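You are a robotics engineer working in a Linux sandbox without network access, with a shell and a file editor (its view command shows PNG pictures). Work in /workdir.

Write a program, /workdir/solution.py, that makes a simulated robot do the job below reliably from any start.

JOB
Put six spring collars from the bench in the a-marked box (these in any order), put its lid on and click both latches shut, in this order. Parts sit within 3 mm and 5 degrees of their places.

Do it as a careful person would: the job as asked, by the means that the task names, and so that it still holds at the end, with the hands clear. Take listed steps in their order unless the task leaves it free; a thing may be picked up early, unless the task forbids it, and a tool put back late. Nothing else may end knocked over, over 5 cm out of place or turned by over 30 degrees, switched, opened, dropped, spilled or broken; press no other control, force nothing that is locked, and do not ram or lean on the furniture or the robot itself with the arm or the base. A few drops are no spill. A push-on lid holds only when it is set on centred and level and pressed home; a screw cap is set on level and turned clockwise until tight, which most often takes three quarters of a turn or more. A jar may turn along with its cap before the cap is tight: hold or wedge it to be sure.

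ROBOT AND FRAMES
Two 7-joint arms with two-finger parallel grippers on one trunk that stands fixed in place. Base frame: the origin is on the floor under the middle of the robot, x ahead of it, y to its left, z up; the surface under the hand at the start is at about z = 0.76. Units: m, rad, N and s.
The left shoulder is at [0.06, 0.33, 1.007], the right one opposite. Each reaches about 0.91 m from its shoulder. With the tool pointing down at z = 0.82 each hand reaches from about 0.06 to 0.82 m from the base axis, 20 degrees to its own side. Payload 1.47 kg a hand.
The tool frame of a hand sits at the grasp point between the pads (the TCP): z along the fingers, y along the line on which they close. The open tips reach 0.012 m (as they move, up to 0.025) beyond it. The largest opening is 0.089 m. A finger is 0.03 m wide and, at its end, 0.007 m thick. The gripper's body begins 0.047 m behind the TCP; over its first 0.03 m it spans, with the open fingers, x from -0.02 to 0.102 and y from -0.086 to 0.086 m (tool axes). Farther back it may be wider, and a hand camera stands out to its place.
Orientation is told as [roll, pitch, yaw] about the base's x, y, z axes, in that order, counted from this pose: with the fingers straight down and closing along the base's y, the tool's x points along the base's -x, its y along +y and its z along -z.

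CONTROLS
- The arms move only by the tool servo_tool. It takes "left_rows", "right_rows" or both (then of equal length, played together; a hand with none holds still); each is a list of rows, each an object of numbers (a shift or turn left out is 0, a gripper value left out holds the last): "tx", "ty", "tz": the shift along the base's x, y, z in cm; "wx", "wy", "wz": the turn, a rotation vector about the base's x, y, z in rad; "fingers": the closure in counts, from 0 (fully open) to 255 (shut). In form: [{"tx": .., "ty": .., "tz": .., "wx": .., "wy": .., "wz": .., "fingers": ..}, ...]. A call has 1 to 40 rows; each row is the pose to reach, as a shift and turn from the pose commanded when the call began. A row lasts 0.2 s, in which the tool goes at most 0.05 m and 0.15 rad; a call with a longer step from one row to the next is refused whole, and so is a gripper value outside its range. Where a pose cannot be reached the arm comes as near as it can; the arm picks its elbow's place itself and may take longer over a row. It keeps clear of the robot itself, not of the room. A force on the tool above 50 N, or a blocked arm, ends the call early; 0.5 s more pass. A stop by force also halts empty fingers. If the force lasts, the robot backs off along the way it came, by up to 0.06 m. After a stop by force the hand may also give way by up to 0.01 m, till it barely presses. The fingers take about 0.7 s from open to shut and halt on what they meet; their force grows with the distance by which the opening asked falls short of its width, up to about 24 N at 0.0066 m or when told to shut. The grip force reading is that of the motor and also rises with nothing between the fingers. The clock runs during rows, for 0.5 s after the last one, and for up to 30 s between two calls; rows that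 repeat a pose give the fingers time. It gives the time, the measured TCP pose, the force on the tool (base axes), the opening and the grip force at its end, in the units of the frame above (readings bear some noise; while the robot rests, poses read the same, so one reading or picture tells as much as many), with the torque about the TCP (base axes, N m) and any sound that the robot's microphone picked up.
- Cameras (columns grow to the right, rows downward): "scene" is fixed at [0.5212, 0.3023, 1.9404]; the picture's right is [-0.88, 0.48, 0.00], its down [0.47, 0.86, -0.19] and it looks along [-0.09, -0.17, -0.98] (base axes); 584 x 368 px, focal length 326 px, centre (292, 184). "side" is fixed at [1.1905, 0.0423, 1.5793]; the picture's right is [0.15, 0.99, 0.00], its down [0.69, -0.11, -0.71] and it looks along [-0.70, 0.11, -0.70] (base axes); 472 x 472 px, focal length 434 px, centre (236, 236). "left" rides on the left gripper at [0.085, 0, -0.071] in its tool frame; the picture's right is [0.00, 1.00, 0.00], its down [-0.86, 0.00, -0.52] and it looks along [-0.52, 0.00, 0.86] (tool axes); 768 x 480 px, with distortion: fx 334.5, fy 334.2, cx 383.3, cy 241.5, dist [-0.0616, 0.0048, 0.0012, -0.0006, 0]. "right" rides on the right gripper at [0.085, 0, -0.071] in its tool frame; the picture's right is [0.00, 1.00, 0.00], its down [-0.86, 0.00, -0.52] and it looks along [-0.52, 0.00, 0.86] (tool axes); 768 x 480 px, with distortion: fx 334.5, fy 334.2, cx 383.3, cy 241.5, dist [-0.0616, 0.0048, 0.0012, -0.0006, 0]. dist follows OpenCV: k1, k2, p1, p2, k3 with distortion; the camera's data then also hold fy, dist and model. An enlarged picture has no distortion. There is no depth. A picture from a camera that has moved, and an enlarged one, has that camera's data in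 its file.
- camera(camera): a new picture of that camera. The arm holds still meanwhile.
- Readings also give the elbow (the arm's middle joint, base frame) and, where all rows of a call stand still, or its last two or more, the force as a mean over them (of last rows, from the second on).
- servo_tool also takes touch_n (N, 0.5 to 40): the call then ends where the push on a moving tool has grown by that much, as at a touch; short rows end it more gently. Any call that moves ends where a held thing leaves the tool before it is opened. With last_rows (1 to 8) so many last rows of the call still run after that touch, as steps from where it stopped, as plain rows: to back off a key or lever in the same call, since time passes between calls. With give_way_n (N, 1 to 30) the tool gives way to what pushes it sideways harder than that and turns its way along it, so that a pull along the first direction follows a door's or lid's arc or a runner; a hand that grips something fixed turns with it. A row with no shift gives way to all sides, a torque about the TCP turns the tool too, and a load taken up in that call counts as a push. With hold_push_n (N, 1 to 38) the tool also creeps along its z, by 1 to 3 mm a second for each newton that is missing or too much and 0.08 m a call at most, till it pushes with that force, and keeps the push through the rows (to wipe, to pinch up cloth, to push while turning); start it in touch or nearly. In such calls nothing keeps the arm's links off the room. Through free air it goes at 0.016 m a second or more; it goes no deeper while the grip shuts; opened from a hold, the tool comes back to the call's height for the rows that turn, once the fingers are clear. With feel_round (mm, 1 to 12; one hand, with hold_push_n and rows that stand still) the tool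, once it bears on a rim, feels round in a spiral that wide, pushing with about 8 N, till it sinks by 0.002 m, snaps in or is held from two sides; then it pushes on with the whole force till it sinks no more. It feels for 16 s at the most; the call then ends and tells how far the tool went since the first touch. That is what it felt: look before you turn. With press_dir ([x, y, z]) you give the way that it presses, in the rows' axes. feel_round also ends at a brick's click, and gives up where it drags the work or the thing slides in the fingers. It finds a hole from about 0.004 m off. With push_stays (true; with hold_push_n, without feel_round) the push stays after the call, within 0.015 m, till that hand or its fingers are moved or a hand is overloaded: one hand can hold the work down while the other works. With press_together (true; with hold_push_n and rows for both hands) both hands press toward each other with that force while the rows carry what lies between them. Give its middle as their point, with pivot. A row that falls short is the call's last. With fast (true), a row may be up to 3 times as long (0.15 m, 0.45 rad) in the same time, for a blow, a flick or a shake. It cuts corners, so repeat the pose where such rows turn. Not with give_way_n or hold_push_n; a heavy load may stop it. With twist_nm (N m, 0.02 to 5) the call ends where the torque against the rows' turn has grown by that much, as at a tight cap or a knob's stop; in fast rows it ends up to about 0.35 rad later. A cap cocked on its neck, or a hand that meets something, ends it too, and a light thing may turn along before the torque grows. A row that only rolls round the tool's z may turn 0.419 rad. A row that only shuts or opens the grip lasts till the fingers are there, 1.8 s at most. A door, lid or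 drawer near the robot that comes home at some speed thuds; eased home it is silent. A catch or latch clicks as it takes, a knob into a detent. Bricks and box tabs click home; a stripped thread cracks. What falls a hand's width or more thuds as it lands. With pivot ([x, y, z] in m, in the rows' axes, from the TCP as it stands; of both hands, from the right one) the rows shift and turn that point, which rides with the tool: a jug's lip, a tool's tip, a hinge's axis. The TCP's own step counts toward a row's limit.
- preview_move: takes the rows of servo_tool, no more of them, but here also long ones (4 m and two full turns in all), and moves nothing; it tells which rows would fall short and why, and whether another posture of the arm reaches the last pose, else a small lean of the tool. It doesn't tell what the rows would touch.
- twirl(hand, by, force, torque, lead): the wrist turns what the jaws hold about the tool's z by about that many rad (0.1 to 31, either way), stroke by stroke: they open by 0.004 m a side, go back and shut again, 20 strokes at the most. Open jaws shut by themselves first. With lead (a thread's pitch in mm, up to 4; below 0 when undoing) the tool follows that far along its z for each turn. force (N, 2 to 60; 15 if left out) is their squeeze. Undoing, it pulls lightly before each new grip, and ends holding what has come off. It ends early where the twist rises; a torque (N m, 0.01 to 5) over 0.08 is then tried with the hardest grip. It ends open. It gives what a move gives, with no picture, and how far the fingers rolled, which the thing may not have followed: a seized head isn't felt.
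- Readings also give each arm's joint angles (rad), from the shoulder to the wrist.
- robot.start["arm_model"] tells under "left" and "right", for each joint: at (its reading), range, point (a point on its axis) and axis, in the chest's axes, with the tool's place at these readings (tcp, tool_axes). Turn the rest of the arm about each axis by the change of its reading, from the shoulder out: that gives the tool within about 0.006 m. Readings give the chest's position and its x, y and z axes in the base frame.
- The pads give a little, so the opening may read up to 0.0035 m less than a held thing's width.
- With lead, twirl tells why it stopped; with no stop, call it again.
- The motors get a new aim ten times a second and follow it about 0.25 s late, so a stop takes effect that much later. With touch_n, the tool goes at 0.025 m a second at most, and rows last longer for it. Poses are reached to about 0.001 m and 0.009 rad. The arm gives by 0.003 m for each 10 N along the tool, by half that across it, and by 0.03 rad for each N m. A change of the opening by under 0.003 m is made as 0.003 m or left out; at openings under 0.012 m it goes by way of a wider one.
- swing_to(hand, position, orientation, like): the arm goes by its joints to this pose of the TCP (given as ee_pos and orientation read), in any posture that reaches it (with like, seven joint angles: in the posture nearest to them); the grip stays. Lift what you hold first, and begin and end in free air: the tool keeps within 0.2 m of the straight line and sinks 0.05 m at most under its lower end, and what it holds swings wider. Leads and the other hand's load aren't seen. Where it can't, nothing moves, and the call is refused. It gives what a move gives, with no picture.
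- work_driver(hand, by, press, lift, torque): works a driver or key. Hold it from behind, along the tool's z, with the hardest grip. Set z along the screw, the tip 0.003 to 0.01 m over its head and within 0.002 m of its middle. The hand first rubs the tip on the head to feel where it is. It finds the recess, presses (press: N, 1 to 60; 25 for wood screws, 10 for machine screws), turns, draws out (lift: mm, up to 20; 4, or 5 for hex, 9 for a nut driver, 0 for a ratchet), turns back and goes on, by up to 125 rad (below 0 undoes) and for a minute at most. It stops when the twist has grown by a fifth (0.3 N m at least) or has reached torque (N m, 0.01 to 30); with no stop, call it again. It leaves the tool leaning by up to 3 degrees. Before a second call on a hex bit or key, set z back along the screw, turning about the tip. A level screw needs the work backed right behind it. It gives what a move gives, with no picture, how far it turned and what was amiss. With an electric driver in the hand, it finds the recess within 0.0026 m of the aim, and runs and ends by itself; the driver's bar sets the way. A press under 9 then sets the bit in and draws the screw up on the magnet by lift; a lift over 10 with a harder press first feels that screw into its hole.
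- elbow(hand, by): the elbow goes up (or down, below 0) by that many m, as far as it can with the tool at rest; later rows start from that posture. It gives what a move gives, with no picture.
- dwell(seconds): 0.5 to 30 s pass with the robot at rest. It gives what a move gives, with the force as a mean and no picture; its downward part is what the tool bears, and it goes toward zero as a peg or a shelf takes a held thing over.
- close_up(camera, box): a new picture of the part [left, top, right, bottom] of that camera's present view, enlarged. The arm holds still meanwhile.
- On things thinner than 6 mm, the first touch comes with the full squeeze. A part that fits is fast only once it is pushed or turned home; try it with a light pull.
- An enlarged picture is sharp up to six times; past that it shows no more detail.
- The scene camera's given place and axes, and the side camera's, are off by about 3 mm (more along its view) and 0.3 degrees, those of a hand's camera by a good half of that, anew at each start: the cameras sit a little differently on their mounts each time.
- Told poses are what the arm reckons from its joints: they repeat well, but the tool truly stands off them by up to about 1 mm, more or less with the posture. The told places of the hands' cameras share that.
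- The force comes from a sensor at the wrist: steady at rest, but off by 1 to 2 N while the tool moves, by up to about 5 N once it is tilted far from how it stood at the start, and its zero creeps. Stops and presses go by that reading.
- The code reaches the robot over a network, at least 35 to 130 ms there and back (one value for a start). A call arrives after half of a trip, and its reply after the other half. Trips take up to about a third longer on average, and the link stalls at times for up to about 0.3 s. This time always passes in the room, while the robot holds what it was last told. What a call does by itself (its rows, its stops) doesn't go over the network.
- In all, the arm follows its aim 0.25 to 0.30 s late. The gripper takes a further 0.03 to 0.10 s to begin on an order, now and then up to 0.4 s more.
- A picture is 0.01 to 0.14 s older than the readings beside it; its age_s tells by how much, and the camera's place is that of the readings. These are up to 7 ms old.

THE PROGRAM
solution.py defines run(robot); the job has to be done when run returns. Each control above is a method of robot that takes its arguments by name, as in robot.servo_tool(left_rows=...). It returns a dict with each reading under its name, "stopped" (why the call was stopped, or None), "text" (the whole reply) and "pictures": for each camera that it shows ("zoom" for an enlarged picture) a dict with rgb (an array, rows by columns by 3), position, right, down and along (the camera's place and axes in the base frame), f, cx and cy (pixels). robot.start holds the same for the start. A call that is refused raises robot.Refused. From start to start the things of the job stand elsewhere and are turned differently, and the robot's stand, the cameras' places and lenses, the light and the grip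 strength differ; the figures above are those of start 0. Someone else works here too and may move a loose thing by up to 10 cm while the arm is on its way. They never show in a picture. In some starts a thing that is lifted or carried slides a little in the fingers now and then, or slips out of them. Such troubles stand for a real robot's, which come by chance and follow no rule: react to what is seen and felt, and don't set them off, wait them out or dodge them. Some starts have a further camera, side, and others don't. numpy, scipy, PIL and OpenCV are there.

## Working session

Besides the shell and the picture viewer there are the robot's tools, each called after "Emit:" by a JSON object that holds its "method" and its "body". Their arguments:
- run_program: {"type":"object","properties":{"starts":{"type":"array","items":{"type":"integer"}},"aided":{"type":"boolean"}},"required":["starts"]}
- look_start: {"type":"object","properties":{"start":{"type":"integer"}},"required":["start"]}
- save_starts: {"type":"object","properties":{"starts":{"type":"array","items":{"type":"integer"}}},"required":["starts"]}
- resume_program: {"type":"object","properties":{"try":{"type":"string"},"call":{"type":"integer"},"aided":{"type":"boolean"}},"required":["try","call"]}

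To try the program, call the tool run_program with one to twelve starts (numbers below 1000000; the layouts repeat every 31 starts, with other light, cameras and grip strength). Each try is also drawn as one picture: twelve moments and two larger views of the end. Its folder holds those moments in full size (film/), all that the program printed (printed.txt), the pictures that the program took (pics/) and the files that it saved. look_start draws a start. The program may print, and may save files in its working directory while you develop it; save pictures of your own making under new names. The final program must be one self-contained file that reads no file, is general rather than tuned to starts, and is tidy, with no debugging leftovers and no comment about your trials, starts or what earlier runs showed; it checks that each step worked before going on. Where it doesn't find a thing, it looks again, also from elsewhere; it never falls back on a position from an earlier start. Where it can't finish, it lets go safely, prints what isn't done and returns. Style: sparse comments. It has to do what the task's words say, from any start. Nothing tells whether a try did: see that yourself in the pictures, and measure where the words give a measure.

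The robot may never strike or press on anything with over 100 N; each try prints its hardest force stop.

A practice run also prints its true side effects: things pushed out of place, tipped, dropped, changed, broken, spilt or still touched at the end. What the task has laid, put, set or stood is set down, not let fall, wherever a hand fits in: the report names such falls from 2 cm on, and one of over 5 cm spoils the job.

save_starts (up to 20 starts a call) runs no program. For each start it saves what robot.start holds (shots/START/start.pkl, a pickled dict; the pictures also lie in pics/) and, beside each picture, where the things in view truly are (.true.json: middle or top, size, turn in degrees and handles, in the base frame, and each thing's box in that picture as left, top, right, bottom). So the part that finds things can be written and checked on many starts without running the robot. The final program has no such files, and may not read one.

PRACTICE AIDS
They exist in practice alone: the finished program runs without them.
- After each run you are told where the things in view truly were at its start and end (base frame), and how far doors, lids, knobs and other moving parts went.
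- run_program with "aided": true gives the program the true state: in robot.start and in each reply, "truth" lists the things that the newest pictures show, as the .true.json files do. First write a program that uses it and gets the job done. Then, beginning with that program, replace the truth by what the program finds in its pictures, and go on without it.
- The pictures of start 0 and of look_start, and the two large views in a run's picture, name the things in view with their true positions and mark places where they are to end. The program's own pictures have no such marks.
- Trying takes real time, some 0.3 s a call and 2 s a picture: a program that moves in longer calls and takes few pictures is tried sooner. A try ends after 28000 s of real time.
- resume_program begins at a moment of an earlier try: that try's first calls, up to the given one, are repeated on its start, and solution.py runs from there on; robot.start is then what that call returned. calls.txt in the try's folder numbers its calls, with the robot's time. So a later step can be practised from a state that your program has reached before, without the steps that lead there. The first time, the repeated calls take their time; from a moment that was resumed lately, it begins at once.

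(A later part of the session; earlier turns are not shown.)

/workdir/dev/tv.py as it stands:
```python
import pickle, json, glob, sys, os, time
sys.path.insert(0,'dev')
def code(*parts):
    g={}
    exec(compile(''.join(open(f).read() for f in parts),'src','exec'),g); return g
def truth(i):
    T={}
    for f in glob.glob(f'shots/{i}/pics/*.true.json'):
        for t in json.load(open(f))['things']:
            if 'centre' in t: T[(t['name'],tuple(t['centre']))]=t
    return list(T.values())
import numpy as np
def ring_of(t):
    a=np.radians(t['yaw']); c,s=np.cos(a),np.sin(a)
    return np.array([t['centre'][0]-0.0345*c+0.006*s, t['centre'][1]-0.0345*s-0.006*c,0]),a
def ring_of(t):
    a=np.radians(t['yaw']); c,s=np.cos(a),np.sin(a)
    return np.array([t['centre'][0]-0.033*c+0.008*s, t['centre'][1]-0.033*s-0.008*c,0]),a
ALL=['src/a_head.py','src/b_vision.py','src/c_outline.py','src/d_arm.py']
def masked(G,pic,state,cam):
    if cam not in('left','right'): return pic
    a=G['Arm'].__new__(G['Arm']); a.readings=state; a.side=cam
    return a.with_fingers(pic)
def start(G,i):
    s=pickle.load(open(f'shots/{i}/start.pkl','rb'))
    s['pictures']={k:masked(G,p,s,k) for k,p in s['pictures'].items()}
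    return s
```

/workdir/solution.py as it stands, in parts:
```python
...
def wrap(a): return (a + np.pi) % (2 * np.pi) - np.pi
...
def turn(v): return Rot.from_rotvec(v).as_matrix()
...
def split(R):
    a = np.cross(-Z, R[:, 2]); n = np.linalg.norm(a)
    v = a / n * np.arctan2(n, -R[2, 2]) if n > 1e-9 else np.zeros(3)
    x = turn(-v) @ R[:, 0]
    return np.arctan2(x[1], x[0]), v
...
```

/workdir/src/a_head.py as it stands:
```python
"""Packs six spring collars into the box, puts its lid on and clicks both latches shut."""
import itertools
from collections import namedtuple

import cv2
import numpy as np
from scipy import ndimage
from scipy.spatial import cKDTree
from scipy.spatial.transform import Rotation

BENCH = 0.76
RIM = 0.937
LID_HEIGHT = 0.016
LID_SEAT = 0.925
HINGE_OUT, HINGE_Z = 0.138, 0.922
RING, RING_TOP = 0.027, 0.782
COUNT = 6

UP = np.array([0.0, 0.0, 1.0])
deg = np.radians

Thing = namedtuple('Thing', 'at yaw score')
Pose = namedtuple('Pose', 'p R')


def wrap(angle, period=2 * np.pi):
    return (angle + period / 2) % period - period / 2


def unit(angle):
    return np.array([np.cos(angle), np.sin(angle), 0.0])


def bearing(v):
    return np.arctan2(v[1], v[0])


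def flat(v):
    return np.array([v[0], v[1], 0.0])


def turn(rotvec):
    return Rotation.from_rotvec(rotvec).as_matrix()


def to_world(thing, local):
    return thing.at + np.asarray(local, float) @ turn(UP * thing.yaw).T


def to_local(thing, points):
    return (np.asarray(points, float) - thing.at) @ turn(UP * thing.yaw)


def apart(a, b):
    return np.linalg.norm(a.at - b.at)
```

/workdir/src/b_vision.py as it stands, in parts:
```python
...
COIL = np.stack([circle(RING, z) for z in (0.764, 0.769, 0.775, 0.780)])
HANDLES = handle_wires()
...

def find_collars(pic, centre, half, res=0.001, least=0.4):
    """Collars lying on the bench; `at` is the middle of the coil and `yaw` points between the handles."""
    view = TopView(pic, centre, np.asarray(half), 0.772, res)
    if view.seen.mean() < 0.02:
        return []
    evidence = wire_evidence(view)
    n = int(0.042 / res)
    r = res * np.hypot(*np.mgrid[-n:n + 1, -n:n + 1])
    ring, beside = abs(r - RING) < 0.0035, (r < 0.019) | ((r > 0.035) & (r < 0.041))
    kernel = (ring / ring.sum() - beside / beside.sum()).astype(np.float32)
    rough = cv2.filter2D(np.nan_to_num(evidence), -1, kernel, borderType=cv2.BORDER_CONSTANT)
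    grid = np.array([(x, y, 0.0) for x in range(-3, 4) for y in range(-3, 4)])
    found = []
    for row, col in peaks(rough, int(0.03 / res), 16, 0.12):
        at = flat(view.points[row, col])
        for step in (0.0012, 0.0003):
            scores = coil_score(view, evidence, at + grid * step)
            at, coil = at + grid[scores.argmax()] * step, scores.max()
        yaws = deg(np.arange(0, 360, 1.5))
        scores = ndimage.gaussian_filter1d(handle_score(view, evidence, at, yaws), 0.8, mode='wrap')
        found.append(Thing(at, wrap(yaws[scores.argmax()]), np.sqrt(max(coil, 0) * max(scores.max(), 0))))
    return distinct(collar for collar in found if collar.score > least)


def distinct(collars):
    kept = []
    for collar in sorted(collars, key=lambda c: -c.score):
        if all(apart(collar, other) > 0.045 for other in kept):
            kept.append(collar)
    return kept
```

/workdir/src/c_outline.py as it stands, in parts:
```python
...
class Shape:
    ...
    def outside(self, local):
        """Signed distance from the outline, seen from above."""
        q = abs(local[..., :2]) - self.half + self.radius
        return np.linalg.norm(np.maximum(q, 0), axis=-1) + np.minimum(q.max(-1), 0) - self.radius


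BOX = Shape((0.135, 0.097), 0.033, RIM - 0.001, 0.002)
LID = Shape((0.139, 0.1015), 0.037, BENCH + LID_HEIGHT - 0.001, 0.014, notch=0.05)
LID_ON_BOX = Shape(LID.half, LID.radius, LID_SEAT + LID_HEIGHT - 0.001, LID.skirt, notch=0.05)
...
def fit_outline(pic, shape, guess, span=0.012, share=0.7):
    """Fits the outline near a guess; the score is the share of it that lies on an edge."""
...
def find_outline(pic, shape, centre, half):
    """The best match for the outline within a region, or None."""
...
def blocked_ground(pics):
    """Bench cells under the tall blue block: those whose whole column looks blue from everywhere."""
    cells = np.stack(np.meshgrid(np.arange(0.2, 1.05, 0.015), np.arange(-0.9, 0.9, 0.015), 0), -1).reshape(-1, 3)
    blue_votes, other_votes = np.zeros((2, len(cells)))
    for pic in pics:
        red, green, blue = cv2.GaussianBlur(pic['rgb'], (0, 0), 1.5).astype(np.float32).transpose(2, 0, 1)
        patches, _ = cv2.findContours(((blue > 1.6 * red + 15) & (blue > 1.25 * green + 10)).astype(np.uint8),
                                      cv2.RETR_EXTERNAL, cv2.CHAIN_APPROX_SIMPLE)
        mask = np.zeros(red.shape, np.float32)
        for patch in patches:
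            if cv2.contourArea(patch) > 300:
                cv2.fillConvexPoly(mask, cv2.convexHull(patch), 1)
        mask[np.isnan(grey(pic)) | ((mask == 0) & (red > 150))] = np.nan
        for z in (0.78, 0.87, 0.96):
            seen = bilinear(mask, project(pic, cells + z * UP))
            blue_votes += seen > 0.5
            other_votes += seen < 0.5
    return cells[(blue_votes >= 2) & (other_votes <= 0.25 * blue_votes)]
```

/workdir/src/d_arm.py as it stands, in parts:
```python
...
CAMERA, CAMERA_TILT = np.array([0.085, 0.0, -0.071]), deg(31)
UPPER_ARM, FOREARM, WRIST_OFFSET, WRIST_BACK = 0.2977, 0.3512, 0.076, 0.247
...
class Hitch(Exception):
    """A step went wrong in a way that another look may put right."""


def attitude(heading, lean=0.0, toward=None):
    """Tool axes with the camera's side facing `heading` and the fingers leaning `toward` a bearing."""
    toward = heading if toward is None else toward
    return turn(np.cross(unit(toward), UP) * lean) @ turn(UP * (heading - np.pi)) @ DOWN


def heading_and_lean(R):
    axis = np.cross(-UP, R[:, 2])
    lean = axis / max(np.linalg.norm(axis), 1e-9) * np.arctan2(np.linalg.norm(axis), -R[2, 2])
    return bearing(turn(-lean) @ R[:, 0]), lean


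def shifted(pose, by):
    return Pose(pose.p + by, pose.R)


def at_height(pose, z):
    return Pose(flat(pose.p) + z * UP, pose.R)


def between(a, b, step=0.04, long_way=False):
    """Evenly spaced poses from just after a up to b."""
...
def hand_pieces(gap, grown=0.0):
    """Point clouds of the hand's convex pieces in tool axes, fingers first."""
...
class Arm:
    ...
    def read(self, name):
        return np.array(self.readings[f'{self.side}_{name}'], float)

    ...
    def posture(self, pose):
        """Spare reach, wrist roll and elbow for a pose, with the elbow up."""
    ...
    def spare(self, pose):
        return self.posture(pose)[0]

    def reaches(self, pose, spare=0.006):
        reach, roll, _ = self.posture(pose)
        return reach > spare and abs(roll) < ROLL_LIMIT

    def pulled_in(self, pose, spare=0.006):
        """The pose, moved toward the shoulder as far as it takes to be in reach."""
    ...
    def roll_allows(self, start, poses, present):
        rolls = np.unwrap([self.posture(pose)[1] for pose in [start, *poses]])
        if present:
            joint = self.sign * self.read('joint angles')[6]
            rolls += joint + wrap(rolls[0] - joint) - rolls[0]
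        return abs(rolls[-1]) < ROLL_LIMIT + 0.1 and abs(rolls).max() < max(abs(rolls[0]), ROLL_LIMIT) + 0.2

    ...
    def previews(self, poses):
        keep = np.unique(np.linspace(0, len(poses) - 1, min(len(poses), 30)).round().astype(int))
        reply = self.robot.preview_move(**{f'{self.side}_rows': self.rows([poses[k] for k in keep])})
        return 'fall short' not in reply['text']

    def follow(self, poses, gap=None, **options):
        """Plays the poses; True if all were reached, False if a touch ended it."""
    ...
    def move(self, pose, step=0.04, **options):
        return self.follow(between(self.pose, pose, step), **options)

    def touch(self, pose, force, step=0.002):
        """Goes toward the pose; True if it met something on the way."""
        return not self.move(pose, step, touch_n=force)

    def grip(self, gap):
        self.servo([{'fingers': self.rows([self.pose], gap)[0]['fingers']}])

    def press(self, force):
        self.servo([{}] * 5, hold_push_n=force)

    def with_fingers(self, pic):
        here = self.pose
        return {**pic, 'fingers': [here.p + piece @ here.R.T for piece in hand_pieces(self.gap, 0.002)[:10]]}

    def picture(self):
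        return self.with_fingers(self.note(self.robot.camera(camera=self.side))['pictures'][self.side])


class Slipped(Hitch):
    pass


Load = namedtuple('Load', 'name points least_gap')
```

View /tmp/m1.png

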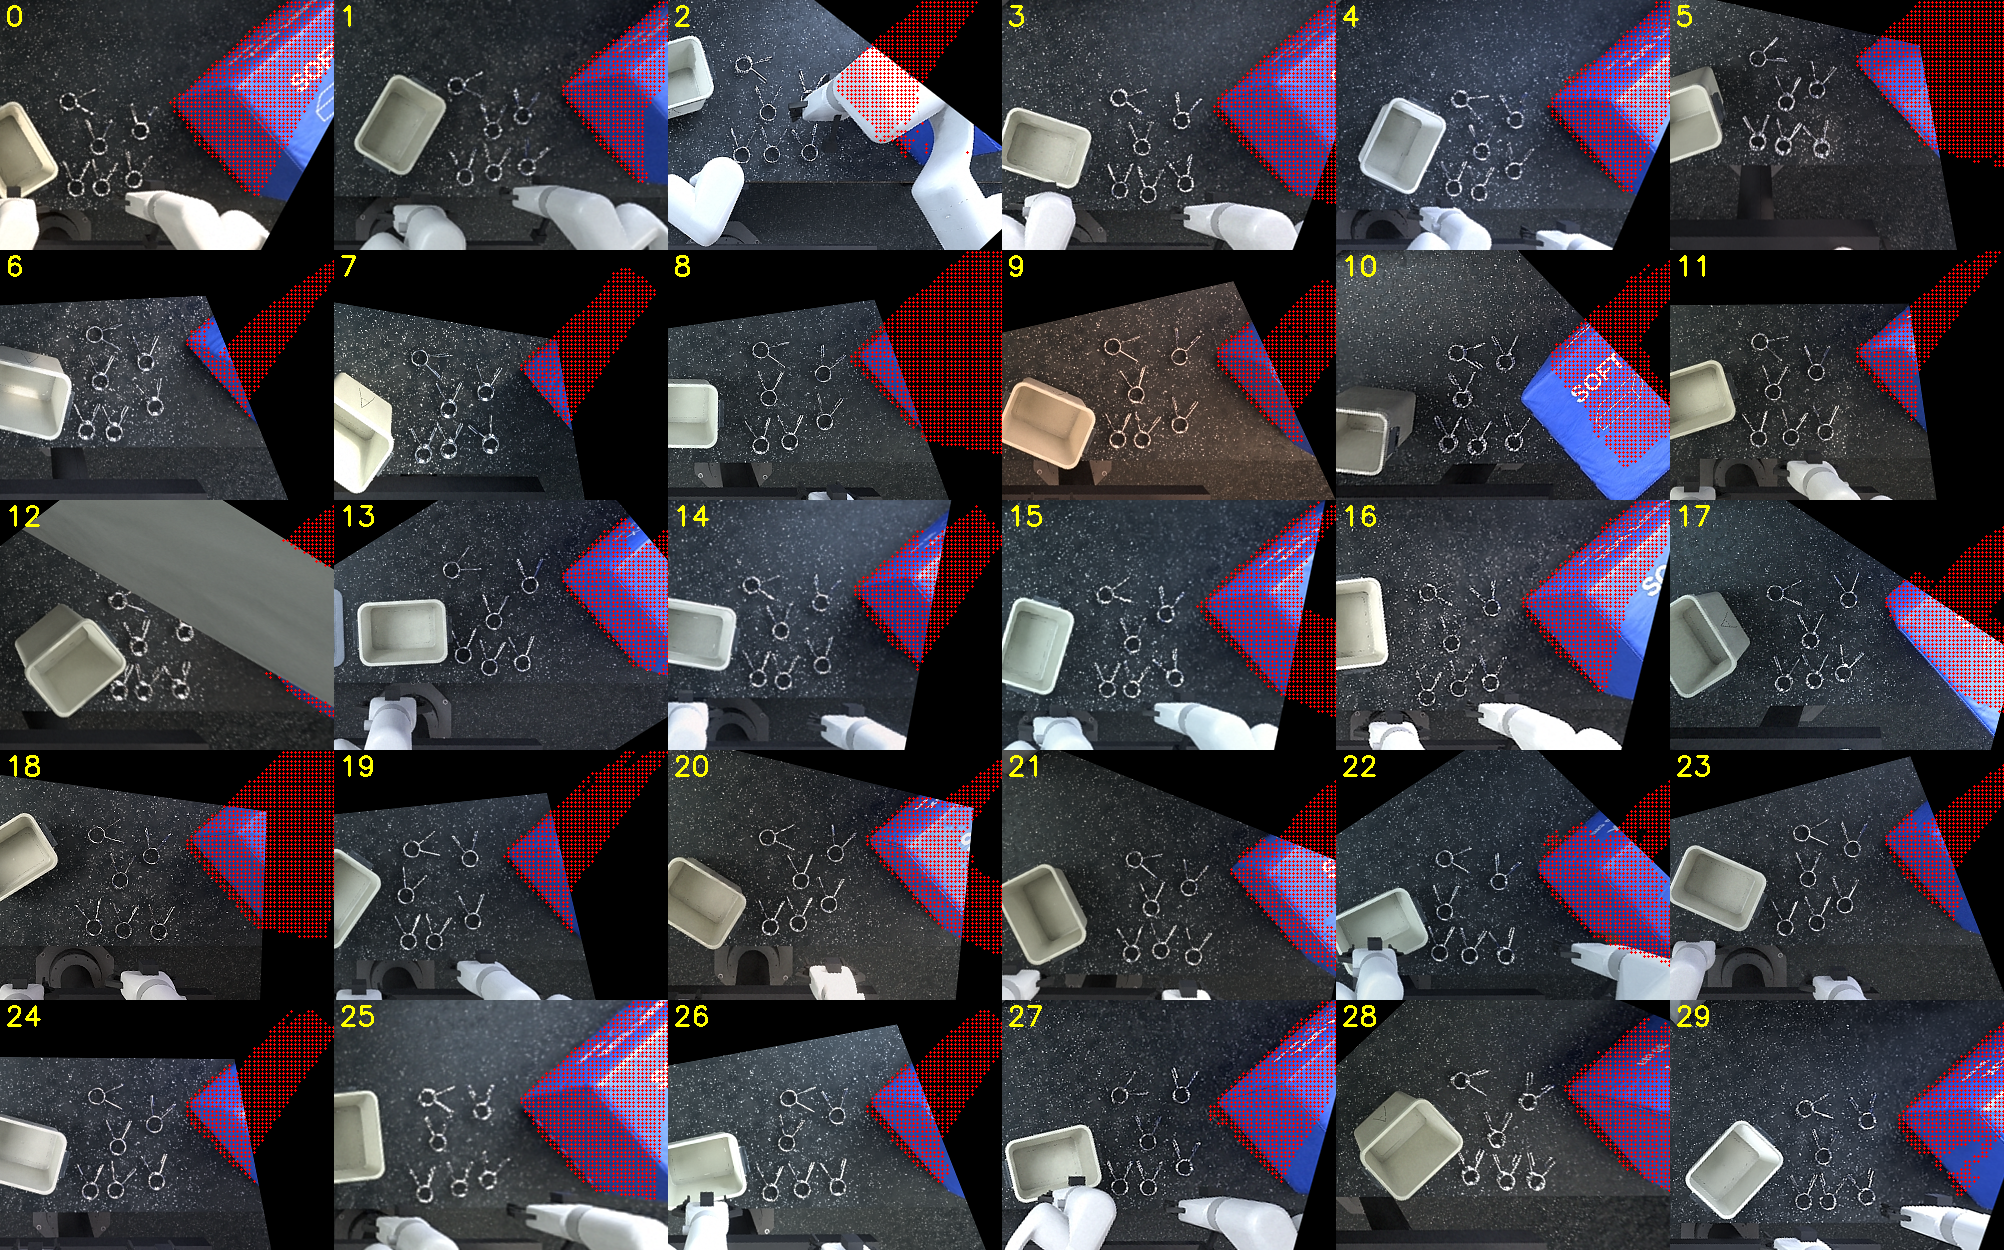

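```bash
cd /workdir && python3 - <<'E'
s=open('src/b_vision.py').read()
s=s.replace("""def distinct(collars):
    kept = []
    for collar in sorted(collars, key=lambda c: -c.score):
        if all(apart(collar, other) > 0.045 for other in kept):
            kept.append(collar)
    return kept
""","""def covers(collar, other):
    x, y, _ = to_local(collar, other.at)
    return apart(collar, other) < 0.045 or (0 < x < 0.1 and abs(y) < 0.05 and other.score < collar.score - 0.12)


def distinct(collars):
    kept = []
    for collar in sorted(collars, key=lambda c: -c.score):
        if not any(covers(other, collar) for other in kept):
            kept.append(collar)
    return kept
""").replace("res=0.001, least=0.4","res=0.001, least=0.5")
open('src/b_vision.py','w').write(s)
s=open('src/c_outline.py').read()
s=s.replace("(red > 150)","(red > 95)")
open('src/c_outline.py','w').write(s)
s=open('src/d_arm.py').read()
s=s.replace('''

class Slipped(Hitch):
    pass


Load = namedtuple('Load', 'name points least_gap')
''','')
s=s.replace('''put right."""
''','''put right."""


class Slipped(Hitch):
    pass


Load = namedtuple('Load', 'name points least_gap home')
''')
open('src/d_arm.py','w').write(s)
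E
cat > src/e_room.py <<'E'


# ---------------------------------------------------------------- keeping clear

COLLAR_BODY = np.vstack([COIL[::3, ::2].reshape(-1, 3), HANDLES[:, ::2].reshape(-1, 3)])
LID_BODY = LID.points[::3] + BENCH * UP
LINK_RADIUS = 0.052


class Room:
    """What is known of the things on the bench, and ways for a hand between them."""

    def __init__(self, blocked):
        self.blocked = cKDTree(blocked[:, :2]) if len(blocked) else None
        self.box, self.box_top = None, RIM
        self.collars = []

    def box_distance(self, points):
        if self.box is None:
            return points[:, 2] - self.box_top
        x, y, z = (local := to_local(self.box, points)).T
        wall = BOX.outside(local) + np.interp(z, [BENCH, 0.9, 0.915], [0.014, 0.008, -0.004])
        latch = np.max([abs(x) - 0.16, abs(y) - 0.05, 0.895 - z], axis=0)
        return np.maximum(np.minimum(wall, latch), z - self.box_top)

    def block_distance(self, points):
        if self.blocked is None:
            return np.ones(len(points))
        beside = self.blocked.query(points[:, :2], distance_upper_bound=0.12)[0]
        return np.maximum(beside - 0.015, points[:, 2] - 1.07)

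    def distance(self, points):
        return np.minimum(self.box_distance(points), self.block_distance(points))

    def collar_distance(self, points, collars):
        low = points[points[:, 2] < RING_TOP + 0.03]
        if not len(low) or not collars:
            return 0.03
        return cKDTree(np.vstack([to_world(collar, COLLAR_BODY) for collar in collars])).query(low)[0].min()

    def link_clearance(self, arm, poses):
        centres = []
        for pose in poses:
            flange, elbow = pose.p - WRIST_BACK * pose.R[:, 2], arm.posture(pose)[2]
            centres += [pose.p - 0.2 * pose.R[:, 2], *np.linspace(flange, elbow, 7)]
        return self.distance(np.array(centres)).min() - LINK_RADIUS

    def clearance(self, arm, poses, body, floor=RING_TOP):
        points = np.vstack([pose.p + body @ pose.R.T for pose in poses])
        return min(self.distance(points).min(), points[:, 2].min() - floor, self.link_clearance(arm, poses))

    def routes(self, arm, start, goal, body, present=False):
        """Ways from start to goal, lowest first; `body` is the hand with its load, in tool axes."""
        ends = min(self.clearance(arm, [pose], body) for pose in (start, goal))
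        margin = min(0.025, ends - 0.25 * abs(ends) - 0.001)
        for z in (None, 0.88, 0.94, 1.0, 1.05, 1.12, 1.18):
            if z is not None and z < min(start.p[2], goal.p[2]) - 0.06:
                continue
            a, b = (pose if z is None else at_height(pose, max(z, pose.p[2])) for pose in (start, goal))
            for long_way in (False, True):
                poses = between(a, b, long_way=long_way)
                if a.p[2] > start.p[2]:
                    poses = between(start, a) + [a] + poses
                if b.p[2] > goal.p[2]:
                    poses = poses + [b] + between(b, goal)
                poses = [arm.pulled_in(pose, min(0.006, arm.spare(goal))) for pose in poses]
                if arm.roll_allows(start, poses, present) and self.clearance(arm, poses, body) > margin:
                    yield poses


def hand_body(gap, load=None):
    return np.vstack(hand_pieces(gap) + ([] if load is None else [load]))


def in_tool(pose, points):
    return (points - pose.p) @ pose.R
E
cat > src/f_job.py <<'E'


# ---------------------------------------------------------------- the job

WORK_AREA = (np.array([0.6, 0.15]), np.array([0.38, 0.62]))
COIL_GAP, COIL_WALL, PACK_LEAN = 0.03, 0.0245, deg(-12)
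HOVER, OVER_BOX = 0.048, 0.997
STRAP_GAP = 0.031

Grasp = namedtuple('Grasp', 'twist lean side')


class Unfinished(Exception):
    pass


def coil_pose(collar, grasp):
    """The hand on a coil's wall, one finger inside; `twist` is its heading from the collar's handles."""
    R = attitude(collar.yaw + grasp.twist, grasp.lean)
    tip_z = BENCH + 0.004 + 0.015 * abs(np.sin(grasp.lean))
    aim = collar.at + grasp.side * COIL_WALL * R[:, 1] + 0.78 * UP
    return Pose(aim + R[:, 2] * ((tip_z - aim[2]) / R[2, 2] - 0.0245), R)


class Job:
    def __init__(self, robot):
        self.robot, readings = robot, dict(robot.start)
        self.left, self.right = (Arm(robot, readings, side) for side in ('left', 'right'))
        self.fixed_cameras = [name for name in ('scene', 'side') if name in robot.start['pictures']]
        pics = {name: dict(pic) for name, pic in robot.start['pictures'].items()}
        for arm in (self.left, self.right):
            pics[arm.side] = arm.with_fingers(pics[arm.side])
        self.first_pics = list(pics.values())
        self.room = Room(blocked_ground(self.first_pics))
        self.lid = None
        self.working = None
        self.stacks, self.stack_tops = [0, 0], [0.003, 0.003]
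        self.fallen_in = 0
        self.must_search = False
        self.places = []

    # -------- getting about

    def go(self, arm, goal, gap=None):
        load = None if arm.load is None else arm.load.points
        body = hand_body(max(arm.gap, gap or 0), load)
        for poses in self.room.routes(arm, arm.pose, goal, body, present=True):
            if arm.previews(poses):
                arm.follow(poses + [goal], gap)
                return
        raise Hitch(f'no clear way for the {arm.side} hand')

    def park(self, arm):
        place = np.array([0.3, 0.56 * arm.sign, 1.15])
        if np.linalg.norm(arm.pose.p - place) > 0.02:
            outward = bearing(place - arm.shoulder)
            roll = np.clip(arm.posture(arm.pose)[1], -2.0, 2.0)
            self.go(arm, Pose(place, attitude(outward + roll)))

    def use(self, arm):
        if self.working is not arm:
            self.park(self.right if arm is self.left else self.left)
            self.working = arm

    def rise(self, arm):
        """Draws the hand straight up, clear of whatever it is near."""
        here = arm.pose
        over_box = self.room.box is not None and BOX.outside(to_local(self.room.box, here.p)) < 0.0
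        z = OVER_BOX if over_box else 0.845
        if here.p[2] < z - 0.005:
            arm.follow([arm.pulled_in(pose, 0.002) for pose in between(here, at_height(here, z), 0.015)])

    def let_go(self, arm):
        """Sets down whatever the hand holds, where it came from if there is a way."""
        if arm.load is not None:
            load = arm.load
            try:
                self.rise(arm)
                self.go(arm, shifted(load.home, HOVER * UP))
            except Slipped:
                raise
            except Hitch:
                pass
            arm.touch(at_height(arm.pose, load.home.p[2] - 0.006), 2.5, 0.004)
            arm.load = None
            arm.grip(arm.gap + 0.01)
        self.rise(arm)

    def attempt(self, step, tries):
        """Runs a step; after a hitch frees the hand and runs it anew."""
        for _ in range(tries):
            try:
                if self.working is not None:
                    self.let_go(self.working)
                return step()
            except (Hitch, self.robot.Refused) as hitch:
                print(f'{hitch}; trying again')
        raise Unfinished

    # -------- looking

    def fixed_pictures(self):
        return [dict(self.robot.camera(camera=name)['pictures'][name]) for name in self.fixed_cameras]

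    def view_pose(self, arm, at, z, heading):
        R = attitude(heading, CAMERA_TILT)
        return Pose(at + z * UP - R @ CAMERA, R)

    def look_down(self, arm, at, z, headings=None):
        """A picture from straight above a place, or from as near as the arm gets."""
        outward = bearing(at - arm.shoulder)
        if headings is None:
            roll = arm.posture(arm.pose)[1]
            headings = outward + np.array(sorted(deg(np.arange(-135, 136, 15)), key=lambda a: abs(a - roll)))
        body = hand_body(arm.gap, None if arm.load is None else arm.load.points)
        poses = [self.view_pose(arm, at, z + rise, heading) for rise in (0, 0.04, 0.08) for heading in headings]
        poses += [arm.pulled_in(self.view_pose(arm, at, max(z, low), heading), 0.02)
                  for low in (1.1, 1.2) for heading in (headings[0], outward)]
        for pose in poses:
            if arm.reaches(pose) and self.room.clearance(arm, [pose], body) > 0.02:
                self.go(arm, pose)
                return arm.picture()
        raise Hitch('no place to look from')

    def best_outline(self, pics, shape):
        fits = [find_outline(pic, shape, *WORK_AREA) for pic in pics]
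        return max((fit for fit in fits if fit is not None and fit.score > 0.6), key=lambda f: f.score, default=None)

    def search_outline(self, arm, shape):
        found = self.best_outline(self.fixed_pictures(), shape)
        for y in (0.25, 0.55, -0.05):
            if found is None:
                found = self.best_outline([self.look_down(arm, np.array([0.55, y, 0]), 1.28)], shape)
        return found

    def measure(self, arm, shape, guess, name, both_ways=False):
        """The pose of the box or lid from right above; opposite headings cancel the camera's own error."""
        for _ in range(4):
            guess = guess or self.search_outline(arm, shape)
            if guess is None:
                break
            z, outward = shape.top + 0.21, bearing(guess.at - arm.shoulder)
            first = np.copysign(np.pi / 2, arm.posture(arm.pose)[1])
            fits = []
            for headings in ([outward + first], [outward - first]) if both_ways else (None,):
                pic = self.look_down(arm, guess.at, z, headings)
                fit = fit_outline(pic, shape, guess)
                if fit.score < 0.8:
                    fit = max(fit, find_outline(pic, shape, guess.at, (0.12, 0.12)) or fit, key=lambda f: f.score)
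                if fit.score < 0.65 or apart(fit, guess) > 0.025 or (fits and apart(fit, fits[0]) > 0.012):
                    guess = fit if fit.score > 0.55 else None
                    break
                fits.append(fit)
            else:
                return Thing(np.mean([fit.at for fit in fits], axis=0),
                             guess.yaw + np.mean([wrap(fit.yaw - guess.yaw, np.pi) for fit in fits]), fit.score)
        raise Hitch(f'the {name} was not found')

    def measure_box(self, arm, both_ways=False):
        old, box = self.room.box, self.measure(arm, BOX, self.room.box, 'box', both_ways)
        self.room.box = box if old is None else box._replace(yaw=old.yaw + wrap(box.yaw - old.yaw, np.pi))

    def notice_collars(self, pic, centre, half, res=0.001):
        seen = [collar for collar in find_collars(pic, centre, half, res)
                if self.room.distance(collar.at[None] + RING_TOP * UP)[0] > 0.015]
        self.room.collars = seen + [old for old in self.room.collars if all(apart(old, new) > 0.045 for new in seen)]
        return seen

    def wanted(self):
        return COUNT - sum(self.stacks) - self.fallen_in

    def search_collars(self):
        """Looks over the bench until all the missing collars are known, or there is nowhere else to look."""
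        self.room.collars, self.must_search = [], False
        for pic in self.fixed_pictures():
            self.notice_collars(pic, *WORK_AREA)
        first = self.working or self.left
        spots = [(self.left, 0.48, -0.02), (self.right, 0.55, -0.18), (self.right, 0.72, -0.05),
                 (self.left, 0.72, 0.2), (self.left, 0.4, 0.25), (self.left, 0.6, 0.5)]
        for arm, x, y in sorted(spots[:2], key=lambda spot: spot[0] is not first) + spots[2:]:
            if len(self.room.collars) >= self.wanted():
                break
            self.use(arm)
            self.notice_collars(self.look_down(arm, np.array([x, y, 0]), 1.17), (x, y), (0.3, 0.3))

    def survey(self):
        self.room.box = self.best_outline(self.first_pics, BOX)
        self.lid = self.best_outline(self.first_pics, LID)
        for pic in sorted(self.first_pics, key=lambda pic: 'fingers' in pic):
            self.notice_collars(pic, *WORK_AREA)
        self.use(self.left)
        self.measure_box(self.left)
        self.must_search = len(self.room.collars) < COUNT
E
cat > src/g_collars.py <<'E'

    # -------- collars

    def others(self, collar):
        return [other for other in self.room.collars if other is not collar]

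    def fits_at(self, arm, collar, grasp, others):
        """Whether the hand can come down on the collar, there, with this grasp."""
        pose = coil_pose(collar, grasp)
        above = shifted(pose, HOVER * UP)
        if not (arm.reaches(pose) and arm.reaches(above, 0.003)):
            return False
        body = hand_body(COIL_GAP)
        points = pose.p + body @ pose.R.T
        return (self.room.clearance(arm, [pose, above], body, BENCH - 0.01) > 0.008
                and self.room.collar_distance(points, others) > 0.005
                and cKDTree(to_world(collar, HANDLES.reshape(-1, 3))).query(points)[0].min() > 0.006)

    def seat(self, end):
        """Where a stack stands: coils at opposite ends and sides, so that the handles nest."""
        box = self.room.box
        frame = Thing(box.at, box.yaw + np.pi * end, 1)
        return Thing(to_world(frame, [-0.076, -0.02, 0]), frame.yaw + deg(2), 1)

    def has_way(self, arm, collar, grasp, goal):
        pose = coil_pose(collar, grasp)
        body = hand_body(0.01, in_tool(pose, to_world(collar, COLLAR_BODY)))
        return next(self.room.routes(arm, shifted(pose, HOVER * UP), goal, body), None) is not None

    def packing_plan(self, arm, collar, others):
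        ends = [end for end in (0, 1) if self.stacks[end] < COUNT / 2 and self.stacks[end] <= self.stacks[1 - end] + 1]
        for end, twist in itertools.product(sorted(ends, key=self.stacks.__getitem__), deg([0, 11, -11])):
            grasp = Grasp(twist, PACK_LEAN, -1)
            inside = coil_pose(self.seat(end), grasp)
            over = at_height(inside, OVER_BOX)
            if (arm.reaches(over, 0.008) and arm.reaches(inside) and self.fits_at(arm, collar, grasp, others)
                    and self.has_way(arm, collar, grasp, over)):
                return grasp, end
        return None

    def staging_spots(self, others):
        """Free places within the patch where the collars lay, from which the left hand can pack."""
        low, high = np.min(self.places, axis=0), np.max(self.places, axis=0)
        grid = [np.array([x, y, 0]) for x in np.arange(low[0], high[0], 0.03) for y in np.arange(low[1], high[1] + 0.03, 0.03)]
        for at in sorted(grid, key=lambda at: np.linalg.norm(at - self.left.shoulder)):
            for yaw in deg([0, -45, 45, -90]):
                spot = Thing(at, yaw, 1)
                wires = to_world(spot, COLLAR_BODY)
                if (self.room.collar_distance(wires, others) > 0.028 and self.room.distance(wires).min() > 0.05
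                        and self.left.reaches(coil_pose(spot, Grasp(0, PACK_LEAN, -1)), 0.03)
                        and self.packing_plan(self.left, spot, others)):
                    yield spot

    def relay_plan(self, arm, collar, others, spots):
        outward = bearing(collar.at - arm.shoulder)
        for lean, swing, side in itertools.product(deg([0, 15, 25, 33, 40, 46, 52]),
                                                   deg([0, 15, -15, 30, -30, 60, -60, 90, -90]), (-1, 1)):
            grasp = Grasp(outward + swing - collar.yaw, lean, side)
            if self.fits_at(arm, collar, grasp, others):
                for spot in spots:
                    if (self.fits_at(arm, spot, grasp, others)
                            and self.has_way(arm, collar, grasp, shifted(coil_pose(spot, grasp), HOVER * UP))):
                        return grasp, spot
        return None

    def choose(self):
        """The next thing to do with a collar: pack it, or bring it to where the left hand can."""
        arms = sorted((self.left, self.right), key=lambda arm: arm is not self.working)
        for arm, last_resort in [(arm, False) for arm in arms] + [(arm, True) for arm in arms]:
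            collars = sorted(self.room.collars, key=lambda collar: np.linalg.norm(collar.at - self.left.shoulder))
            for collar in collars:
                plan = self.packing_plan(arm, collar, self.others(collar))
                if plan:
                    return self.pack, arm, collar, *plan
            for collar in collars if arm is self.right or last_resort else ():
                if not self.packing_plan(self.left, collar, self.others(collar)):
                    spots = list(itertools.islice(self.staging_spots(self.room.collars), 40 if last_resort else 8))
                    plan = self.relay_plan(arm, collar, self.others(collar), spots)
                    if plan:
                        return self.relay, arm, collar, *plan
        self.must_search = True
        raise Hitch('no collar is within reach')

    def pick_collar(self, arm, collar, grasp):
        """Takes the collar up; gives how it hangs in the hand, or None if it has to be planned for anew."""
        self.use(arm)
        self.go(arm, shifted(coil_pose(collar, grasp), HOVER * UP), COIL_GAP)
        self.room.collars = self.others(collar)
        seen = self.notice_collars(arm.picture(), collar.at, (0.15, 0.15), 0.0008)
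        near = min(seen, key=lambda other: apart(other, collar), default=None)
        if near is None or apart(near, collar) > 0.03:
            self.must_search = True
            raise Hitch('a collar is no longer where it was')
        if apart(near, collar) > 0.008 or abs(wrap(near.yaw - collar.yaw)) > deg(6):
            return None
        collar = near._replace(yaw=collar.yaw) if abs(grasp.lean - PACK_LEAN) > 0.01 else near
        pose = coil_pose(collar, grasp)
        arm.move(shifted(pose, 0.028 * UP))
        if arm.touch(pose, 3, 0.004) and arm.pose.p[2] > pose.p[2] + 0.004:
            raise Hitch('the fingers came down on something')
        arm.grip(0)
        if not 0.006 < arm.gap < 0.018:
            arm.grip(COIL_GAP)
            raise Hitch('the fingers did not close on the coil')
        self.room.collars = self.others(near)
        pose = arm.pose
        arm.load = Load('collar', in_tool(pose, to_world(near, COLLAR_BODY)), 0.002, pose)
        arm.move(shifted(pose, HOVER * UP), 0.016)
        return self.held_collar(arm, near, pose)

    def held_collar(self, arm, collar, pose):
        """The collar's place and turn relative to the hand's heading."""
        pic, lift = arm.picture(), (arm.pose.p[2] - pose.p[2]) * UP
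        pic.update(position=pic['position'] - lift, fingers=[piece - lift for piece in pic['fingers']])
        for seen in find_collars(pic, collar.at, (0.12, 0.12), 0.0008, least=0.4):
            if apart(seen, collar) < 0.012 and abs(wrap(seen.yaw - collar.yaw)) < deg(20):
                collar = seen
        hand = Thing(flat(arm.pose.p), heading_and_lean(arm.pose.R)[0], 1)
        return Thing(to_local(hand, collar.at), wrap(collar.yaw - hand.yaw), 1)

    def placing_pose(self, arm, held, grasp, spot):
        heading = spot.yaw - held.yaw
        return Pose(spot.at - turn(UP * heading) @ held.at + arm.load.home.p[2] * UP, attitude(heading, grasp.lean))

    def release_collar(self, arm):
        arm.load = None
        arm.grip(arm.gap + 0.012)
        arm.move(shifted(arm.pose, 0.03 * UP), 0.01)
        self.rise(arm)

    def relay(self, arm, collar, grasp, spot):
        held = self.pick_collar(arm, collar, grasp)
        if held is not None:
            pose = self.placing_pose(arm, held, grasp, spot)
            self.go(arm, shifted(pose, HOVER * UP))
            arm.follow(between(arm.pose, shifted(pose, 0.008 * UP))
                       + between(shifted(pose, 0.008 * UP), shifted(pose, -0.004 * UP), 0.002), touch_n=2.5)
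            self.release_collar(arm)
            self.room.collars.append(spot)

    def come_over_box(self, arm, held, grasp, end):
        """Brings the collar over its stack, making sure that the box is still there."""
        for _ in range(3):
            pose = self.placing_pose(arm, held, grasp, self.seat(end))
            self.go(arm, at_height(pose, OVER_BOX))
            fit = fit_outline(arm.picture(), BOX, self.room.box, share=0.3)
            if fit.score > 0.5 and apart(fit, self.room.box) < 0.007 and abs(wrap(fit.yaw - self.room.box.yaw, np.pi)) < deg(2):
                return pose
            self.measure_box(arm)
        raise Hitch('the box is not where it should be')

    def pack(self, arm, collar, grasp, end):
        held = self.pick_collar(arm, collar, grasp)
        if held is None:
            return
        pose = self.come_over_box(arm, held, grasp, end)
        near, lowest = shifted(pose, (self.stack_tops[end] + 0.012) * UP), shifted(pose, -0.003 * UP)
        arm.move(at_height(pose, OVER_BOX - 0.005))
        arm.follow(between(arm.pose, near) + between(near, lowest, 0.002), touch_n=2.5)
        level = arm.pose.p[2] - pose.p[2]
        if level > self.stack_tops[end] + 0.04:
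            raise Hitch('something is in the way in the box')
        self.release_collar(arm)
        self.stacks[end] += 1
        self.stack_tops[end] = level + 0.023

    def next_collar(self):
        if self.must_search or not self.room.collars:
            self.search_collars()
            if not self.room.collars:
                raise Hitch('no more collars were found')
        if len(self.places) < len(self.room.collars):
            self.places = [collar.at for collar in self.room.collars]
        action, arm, *plan = self.choose()
        try:
            action(arm, *plan)
        except Hitch:
            self.must_search = True
            raise

    def pack_collars(self):
        for _ in range(10 * COUNT):
            if self.wanted() == 0:
                return
            self.attempt(self.next_collar, 4)
        raise Unfinished
E
cat > src/h_lid.py <<'E'

    # -------- lid

    def axis_heading(self, arm, thing, z):
        """The heading along a thing's length that the wrist takes most easily."""
        poses = [Pose(thing.at + z * UP, attitude(thing.yaw + k * np.pi)) for k in (0, 1)]
        return min(poses, key=lambda pose: abs(arm.posture(pose)[1]))

    def pick_lid(self, arm, shape, lid):
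        strap = self.axis_heading(arm, lid, shape.top + 0.0205)
        self.go(arm, shifted(strap, 0.04 * UP), STRAP_GAP)
        fit = fit_outline(arm.picture(), shape, lid, share=0.3)
        if fit.score < 0.3 or apart(fit, lid) > 0.008:
            raise Hitch('the lid is no longer where it was')
        arm.move(shifted(strap, 0.008 * UP))
        arm.move(shifted(strap, 0.007 * UP))
        if not arm.touch(shifted(strap, -0.008 * UP), 2, 0.001):
            raise Hitch('the lid was not felt')
        start = arm.pose
        arm.press(10)
        arm.grip(0)
        if not 0.023 < arm.gap < 0.0295:
            arm.grip(STRAP_GAP)
            raise Hitch('the fingers did not close on the strap')
        edge = to_world(lid, LID_BODY) + (shape.top - LID.top - 0.01) * UP
        arm.load = Load('lid', in_tool(start, edge), 0.018, start)
        arm.move(shifted(start, 0.05 * UP), 0.01)
        return start

    def put_lid_on(self):
        arm = self.left
        self.use(arm)
        self.measure_box(arm, both_ways=True)
        self.lid = self.measure(arm, LID, self.lid, 'lid', both_ways=True)
        start = self.pick_lid(arm, LID, self.lid)
        arm.picture()
        seat = self.axis_heading(arm, self.room.box, start.p[2] + LID_SEAT - BENCH)
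        self.go(arm, shifted(seat, 0.04 * UP))
        arm.picture()
        arm.move(shifted(seat, 0.028 * UP))
        arm.touch(shifted(seat, -0.008 * UP), 3, 0.0015)
        print('lid level', arm.pose.p - seat.p)
        arm.press(10)
        print('lid level pressed', arm.pose.p - seat.p)
        arm.load = None
        arm.grip(0.033)
        self.room.box_top = LID_ON_BOX.top
        self.rise(arm)
        lid = self.measure(arm, LID_ON_BOX, self.room.box, 'lid', both_ways=True)
        print('lid on box', to_local(self.room.box, lid.at), np.degrees(wrap(lid.yaw - self.room.box.yaw, np.pi)), lid.score)
E
cat > src/z_run.py <<'E'


def run(robot):
    job = Job(robot)
    try:
        job.attempt(job.survey, 3)
        job.pack_collars()
        job.attempt(job.put_lid_on, 3)
    except Unfinished:
        print('Not done')
E
cat > dev/wrap.py <<'E'


# ================= development log (not part of the final program)
import pickle as _pickle, time as _time, traceback as _tb, sys as _sys
np.set_printoptions(precision=4, suppress=True, linewidth=200)
_run = run
class _Spy:
    def __init__(s, robot):
        s._r = robot; s.start = robot.start; s.Refused = robot.Refused; s.n = 0; s.state = {k: v for k, v in robot.start.items() if k != 'pictures'}
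        s.seen = s._things(robot.start); s.log = open('log.txt', 'w'); s.cpu = _time.process_time()
        s.say('start', s.seen)
    def say(s, *a): print(*a, file=s.log, flush=True)
    def _things(s, rep):
        out = []
        for t in rep.get('truth') or []:
            if 'centre' not in t: continue
            n = t['name']
            if n == 'spring collar': out.append(('C', *t['centre'], t['yaw'], t['tilt']))
            elif n == 'A-marked box': out.append(('BOX', *t['centre'], t['yaw'], t['tilt']))
            elif n == 'A-marked box lid': out.append(('LID', *t['centre'], t['yaw'], t['tilt']))
            elif 'box' in n and 'latch' in n: out.append((n.split()[-2], t['now']))
        return out
    def __getattr__(s, name):
        def call(**kw):
            cpu = _time.process_time() - s.cpu
            who = '<'.join(f.name for f in _tb.extract_stack()[-2:0:-1] if f.filename == _tb.extract_stack()[-1].filename and f.name not in ('servo', 'follow', 'attempt', 'run', 'move', '<listcomp>', 'next_collar', 'pack_collars'))
            s.n += 1
            try: rep = getattr(s._r, name)(**kw)
            except s.Refused as e:
                s.say(s.n, who, name, 'REFUSED', e); raise
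            s.state.update({k: v for k, v in rep.items() if k != 'pictures'})
            h = 'left' if 'left_rows' in kw or 'left' in (kw.get('camera'), kw.get('hand')) else 'right'
            extra = [l for l in rep['text'].split('\n') if l and not l.startswith(('left_', 'right_', 'chest', 'time', 'stopped'))]
            st = s.state
            if name == 'preview_move':
                if 'fall short' in rep['text']: s.say(s.n, who, 'PREVIEW', rep['text'][:260])
            elif name in ('camera', 'close_up'):
                pic = list(rep['pictures'].values())[0]
                _pickle.dump(dict(pic={k: v for k, v in pic.items() if k != 'rgb'}, cam=kw['camera'], state=dict(st), who=who), open(f'v{s.n:03d}.pkl', 'wb'))
                cv2.imwrite(f'v{s.n:03d}.png', pic['rgb'][:, :, ::-1])
                s.say(s.n, '%.1f' % st['time'], who, kw['camera'])
            else:
                s.say(s.n, '%.1f' % st['time'], who, h[0], len(kw.get(h + '_rows', [])), st[h + '_ee_pos'], 'F', st[h + '_contact_force'], 'gap', st[h + '_finger_gap'],
                      'q', np.round(st[h + '_joint angles'], 1).tolist(), ('STOP ' + rep['stopped'][:230].replace('the force on the tool changed by as much as', 'touch')) if rep.get('stopped') else '', extra or '', 'cpu %.1f' % cpu if cpu > 1 else '')
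            if rep.get('truth') is not None:
                now = s._things(rep); new = [t for t in now if t not in s.seen]
                if new: s.say('      truth', *new)
                s.seen = now + [t for t in s.seen if t not in now][:12]
            s.cpu = _time.process_time()
            return rep
        return call
def run(robot):
    spy = _Spy(robot)
    class Tee:
        def write(s, x): spy.log.write(x if x == '\n' else ' ## ' + x); out.write(x)
        def flush(s): out.flush()
    out = _sys.stdout; _sys.stdout = Tee()
    try: _run(spy)
    finally: _sys.stdout = out
E
cat > build.sh <<'E'
#!/bin/sh
# build.sh [dev] [extra files]: joins the parts into solution.py
cd /workdir
cat src/[a-z]_*.py > solution.py
if [ "$1" = dev ]; then shift; cat "$@" dev/wrap.py >> solution.py; fi
python3 -c "import ast;ast.parse(open('solution.py').read())" && wc -l solution.py
E
chmod +x build.sh; ./build.sh dev
cat > dev/t_plan.py <<'E'
from tv import *
G=code(*sorted(glob.glob('src/[a-z]_*.py'))); globals().update(G)
class Fake: pass
for i in map(int,sys.argv[1:]) if sys.argv[1:] else range(31):
    r=Fake(); r.start=pickle.load(open(f'shots/{i}/start.pkl','rb')); j=Job(r); T=truth(i)
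    b=[t for t in T if t['name']=='A-marked box'][0]
    j.room.box=Thing(flat(b['centre']),np.radians(b['yaw']),1)
    j.room.collars=[Thing(*ring_of(t),1) for t in T if t['name']=='spring collar']; j.places=[c.at for c in j.room.collars]
    j.working=j.left; out=[]; t0=time.time(); worst=0
    try:
      while j.wanted() and len(out)<20:
        t1=time.time(); act,arm,c,g,w=j.choose(); worst=max(worst,time.time()-t1); j.working=arm; j.room.collars=j.others(c)
        if act==j.pack: j.stacks[w]+=1; out.append(f'{arm.side[0].upper()}{w}'+('' if g.twist==0 else '*'))
        else: j.room.collars.append(w); out.append(f'{arm.side[0]}{np.degrees(g.lean):.0f}')
    except Hitch as h: out.append('FAIL '+str([c.at.round(2) for c in j.room.collars]))
    print(i,' '.join(out),'t %.1f worst %.1f'%(time.time()-t0,worst),flush=True)
E
timeout 550 python3 dev/t_plan.py
```

```text
1112 solution.py
0 L0 L1 L0 L1 L0* r0 L1 t 1.1 worst 0.7
1 L0 L1* R0* R1* R0* R1* t 0.4 worst 0.1
2 L0 L1 L0 r0 r33 r0 L1 L0 L1 t 2.4 worst 0.7
3 L0 L1 L0* R0 r0 r0 L1 L1 t 1.7 worst 0.6
4 L0 L1* L0* R1 R0 R1 t 0.4 worst 0.1
5 L0 L1 r0 r0 L0 L1 r33 r0 L0 L1 t 3.6 worst 0.7
6 L0 L1 L0 r0 r15 r0 L1* L0 L1 t 2.5 worst 0.8
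7 L0 L1 L0 L1 r0 r0 L0 L1 t 1.9 worst 0.7
8 L0 L1 L0 L1* r0 r0 L0 L1 t 1.8 worst 0.7
9 L0 L1 L0 R1 R0 R1 t 0.4 worst 0.1
10 L0* L1 L0 R1 R0 R1 t 0.4 worst 0.1
11 L0 L1 L0 L1 r0 r0 L0 L1 t 1.9 worst 0.7
12 L0 L1 L0* R1 R0* R1 t 0.4 worst 0.1
13 R0 R1 R0 FAIL [array([ 0.75, -0.4 ,  0.  ]), array([ 0.8 , -0.12,  0.  ]), array([ 0.5 , -0.17,  0.  ])] t 2.6 worst 0.1
14 L0 L1 L0 L1 r15 r0 L0 L1 t 1.7 worst 0.6
15 L0* L1 L0* L1 r0 r0 L0* L1 t 2.0 worst 0.7
16 L0 L1 L0 L1 r0 r0 L0 L1 t 1.8 worst 0.7
17 L0 L1 r0 r0 r0 L0* L1 L0 r0 L1* t 3.4 worst 0.7
18 L0 L1 L0 L1* r15 r0 L0 L1 t 1.7 worst 0.6
19 L0 L1 L0 L1 r0 r0 L0 L1 t 2.0 worst 0.8
20 L0* L1 R1* R1* r0 r0 L0 L0 t 1.8 worst 0.7
21 L0 L1 L0* R1 R0 R1 t 0.5 worst 0.1
22 L0* L1 L0 L1 R0 R1 t 0.4 worst 0.1
23 L0 L1 R1 R1 r0 r0 L0 L0 t 1.8 worst 0.7
24 L0 L1 L0 L1 r0 r0 L0 L1 t 1.8 worst 0.6
25 L0 L1 L0 L1 r0 r0 L0 L1 t 1.8 worst 0.6
26 L0 L1 L0 L1 R0 R1* t 0.4 worst 0.1
27 L0* L1 R0 R1 R0 R1 t 0.4 worst 0.1
28 L0 L1* r0 r0 r0 L0 L1 L0* r0 L1 t 2.9 worst 0.6
29 L0 L1 R0 R1 R0 R1 t 0.4 worst 0.1
30 L0* L1 L0* R1 R0 R1 t 0.5 worst 0.1
```

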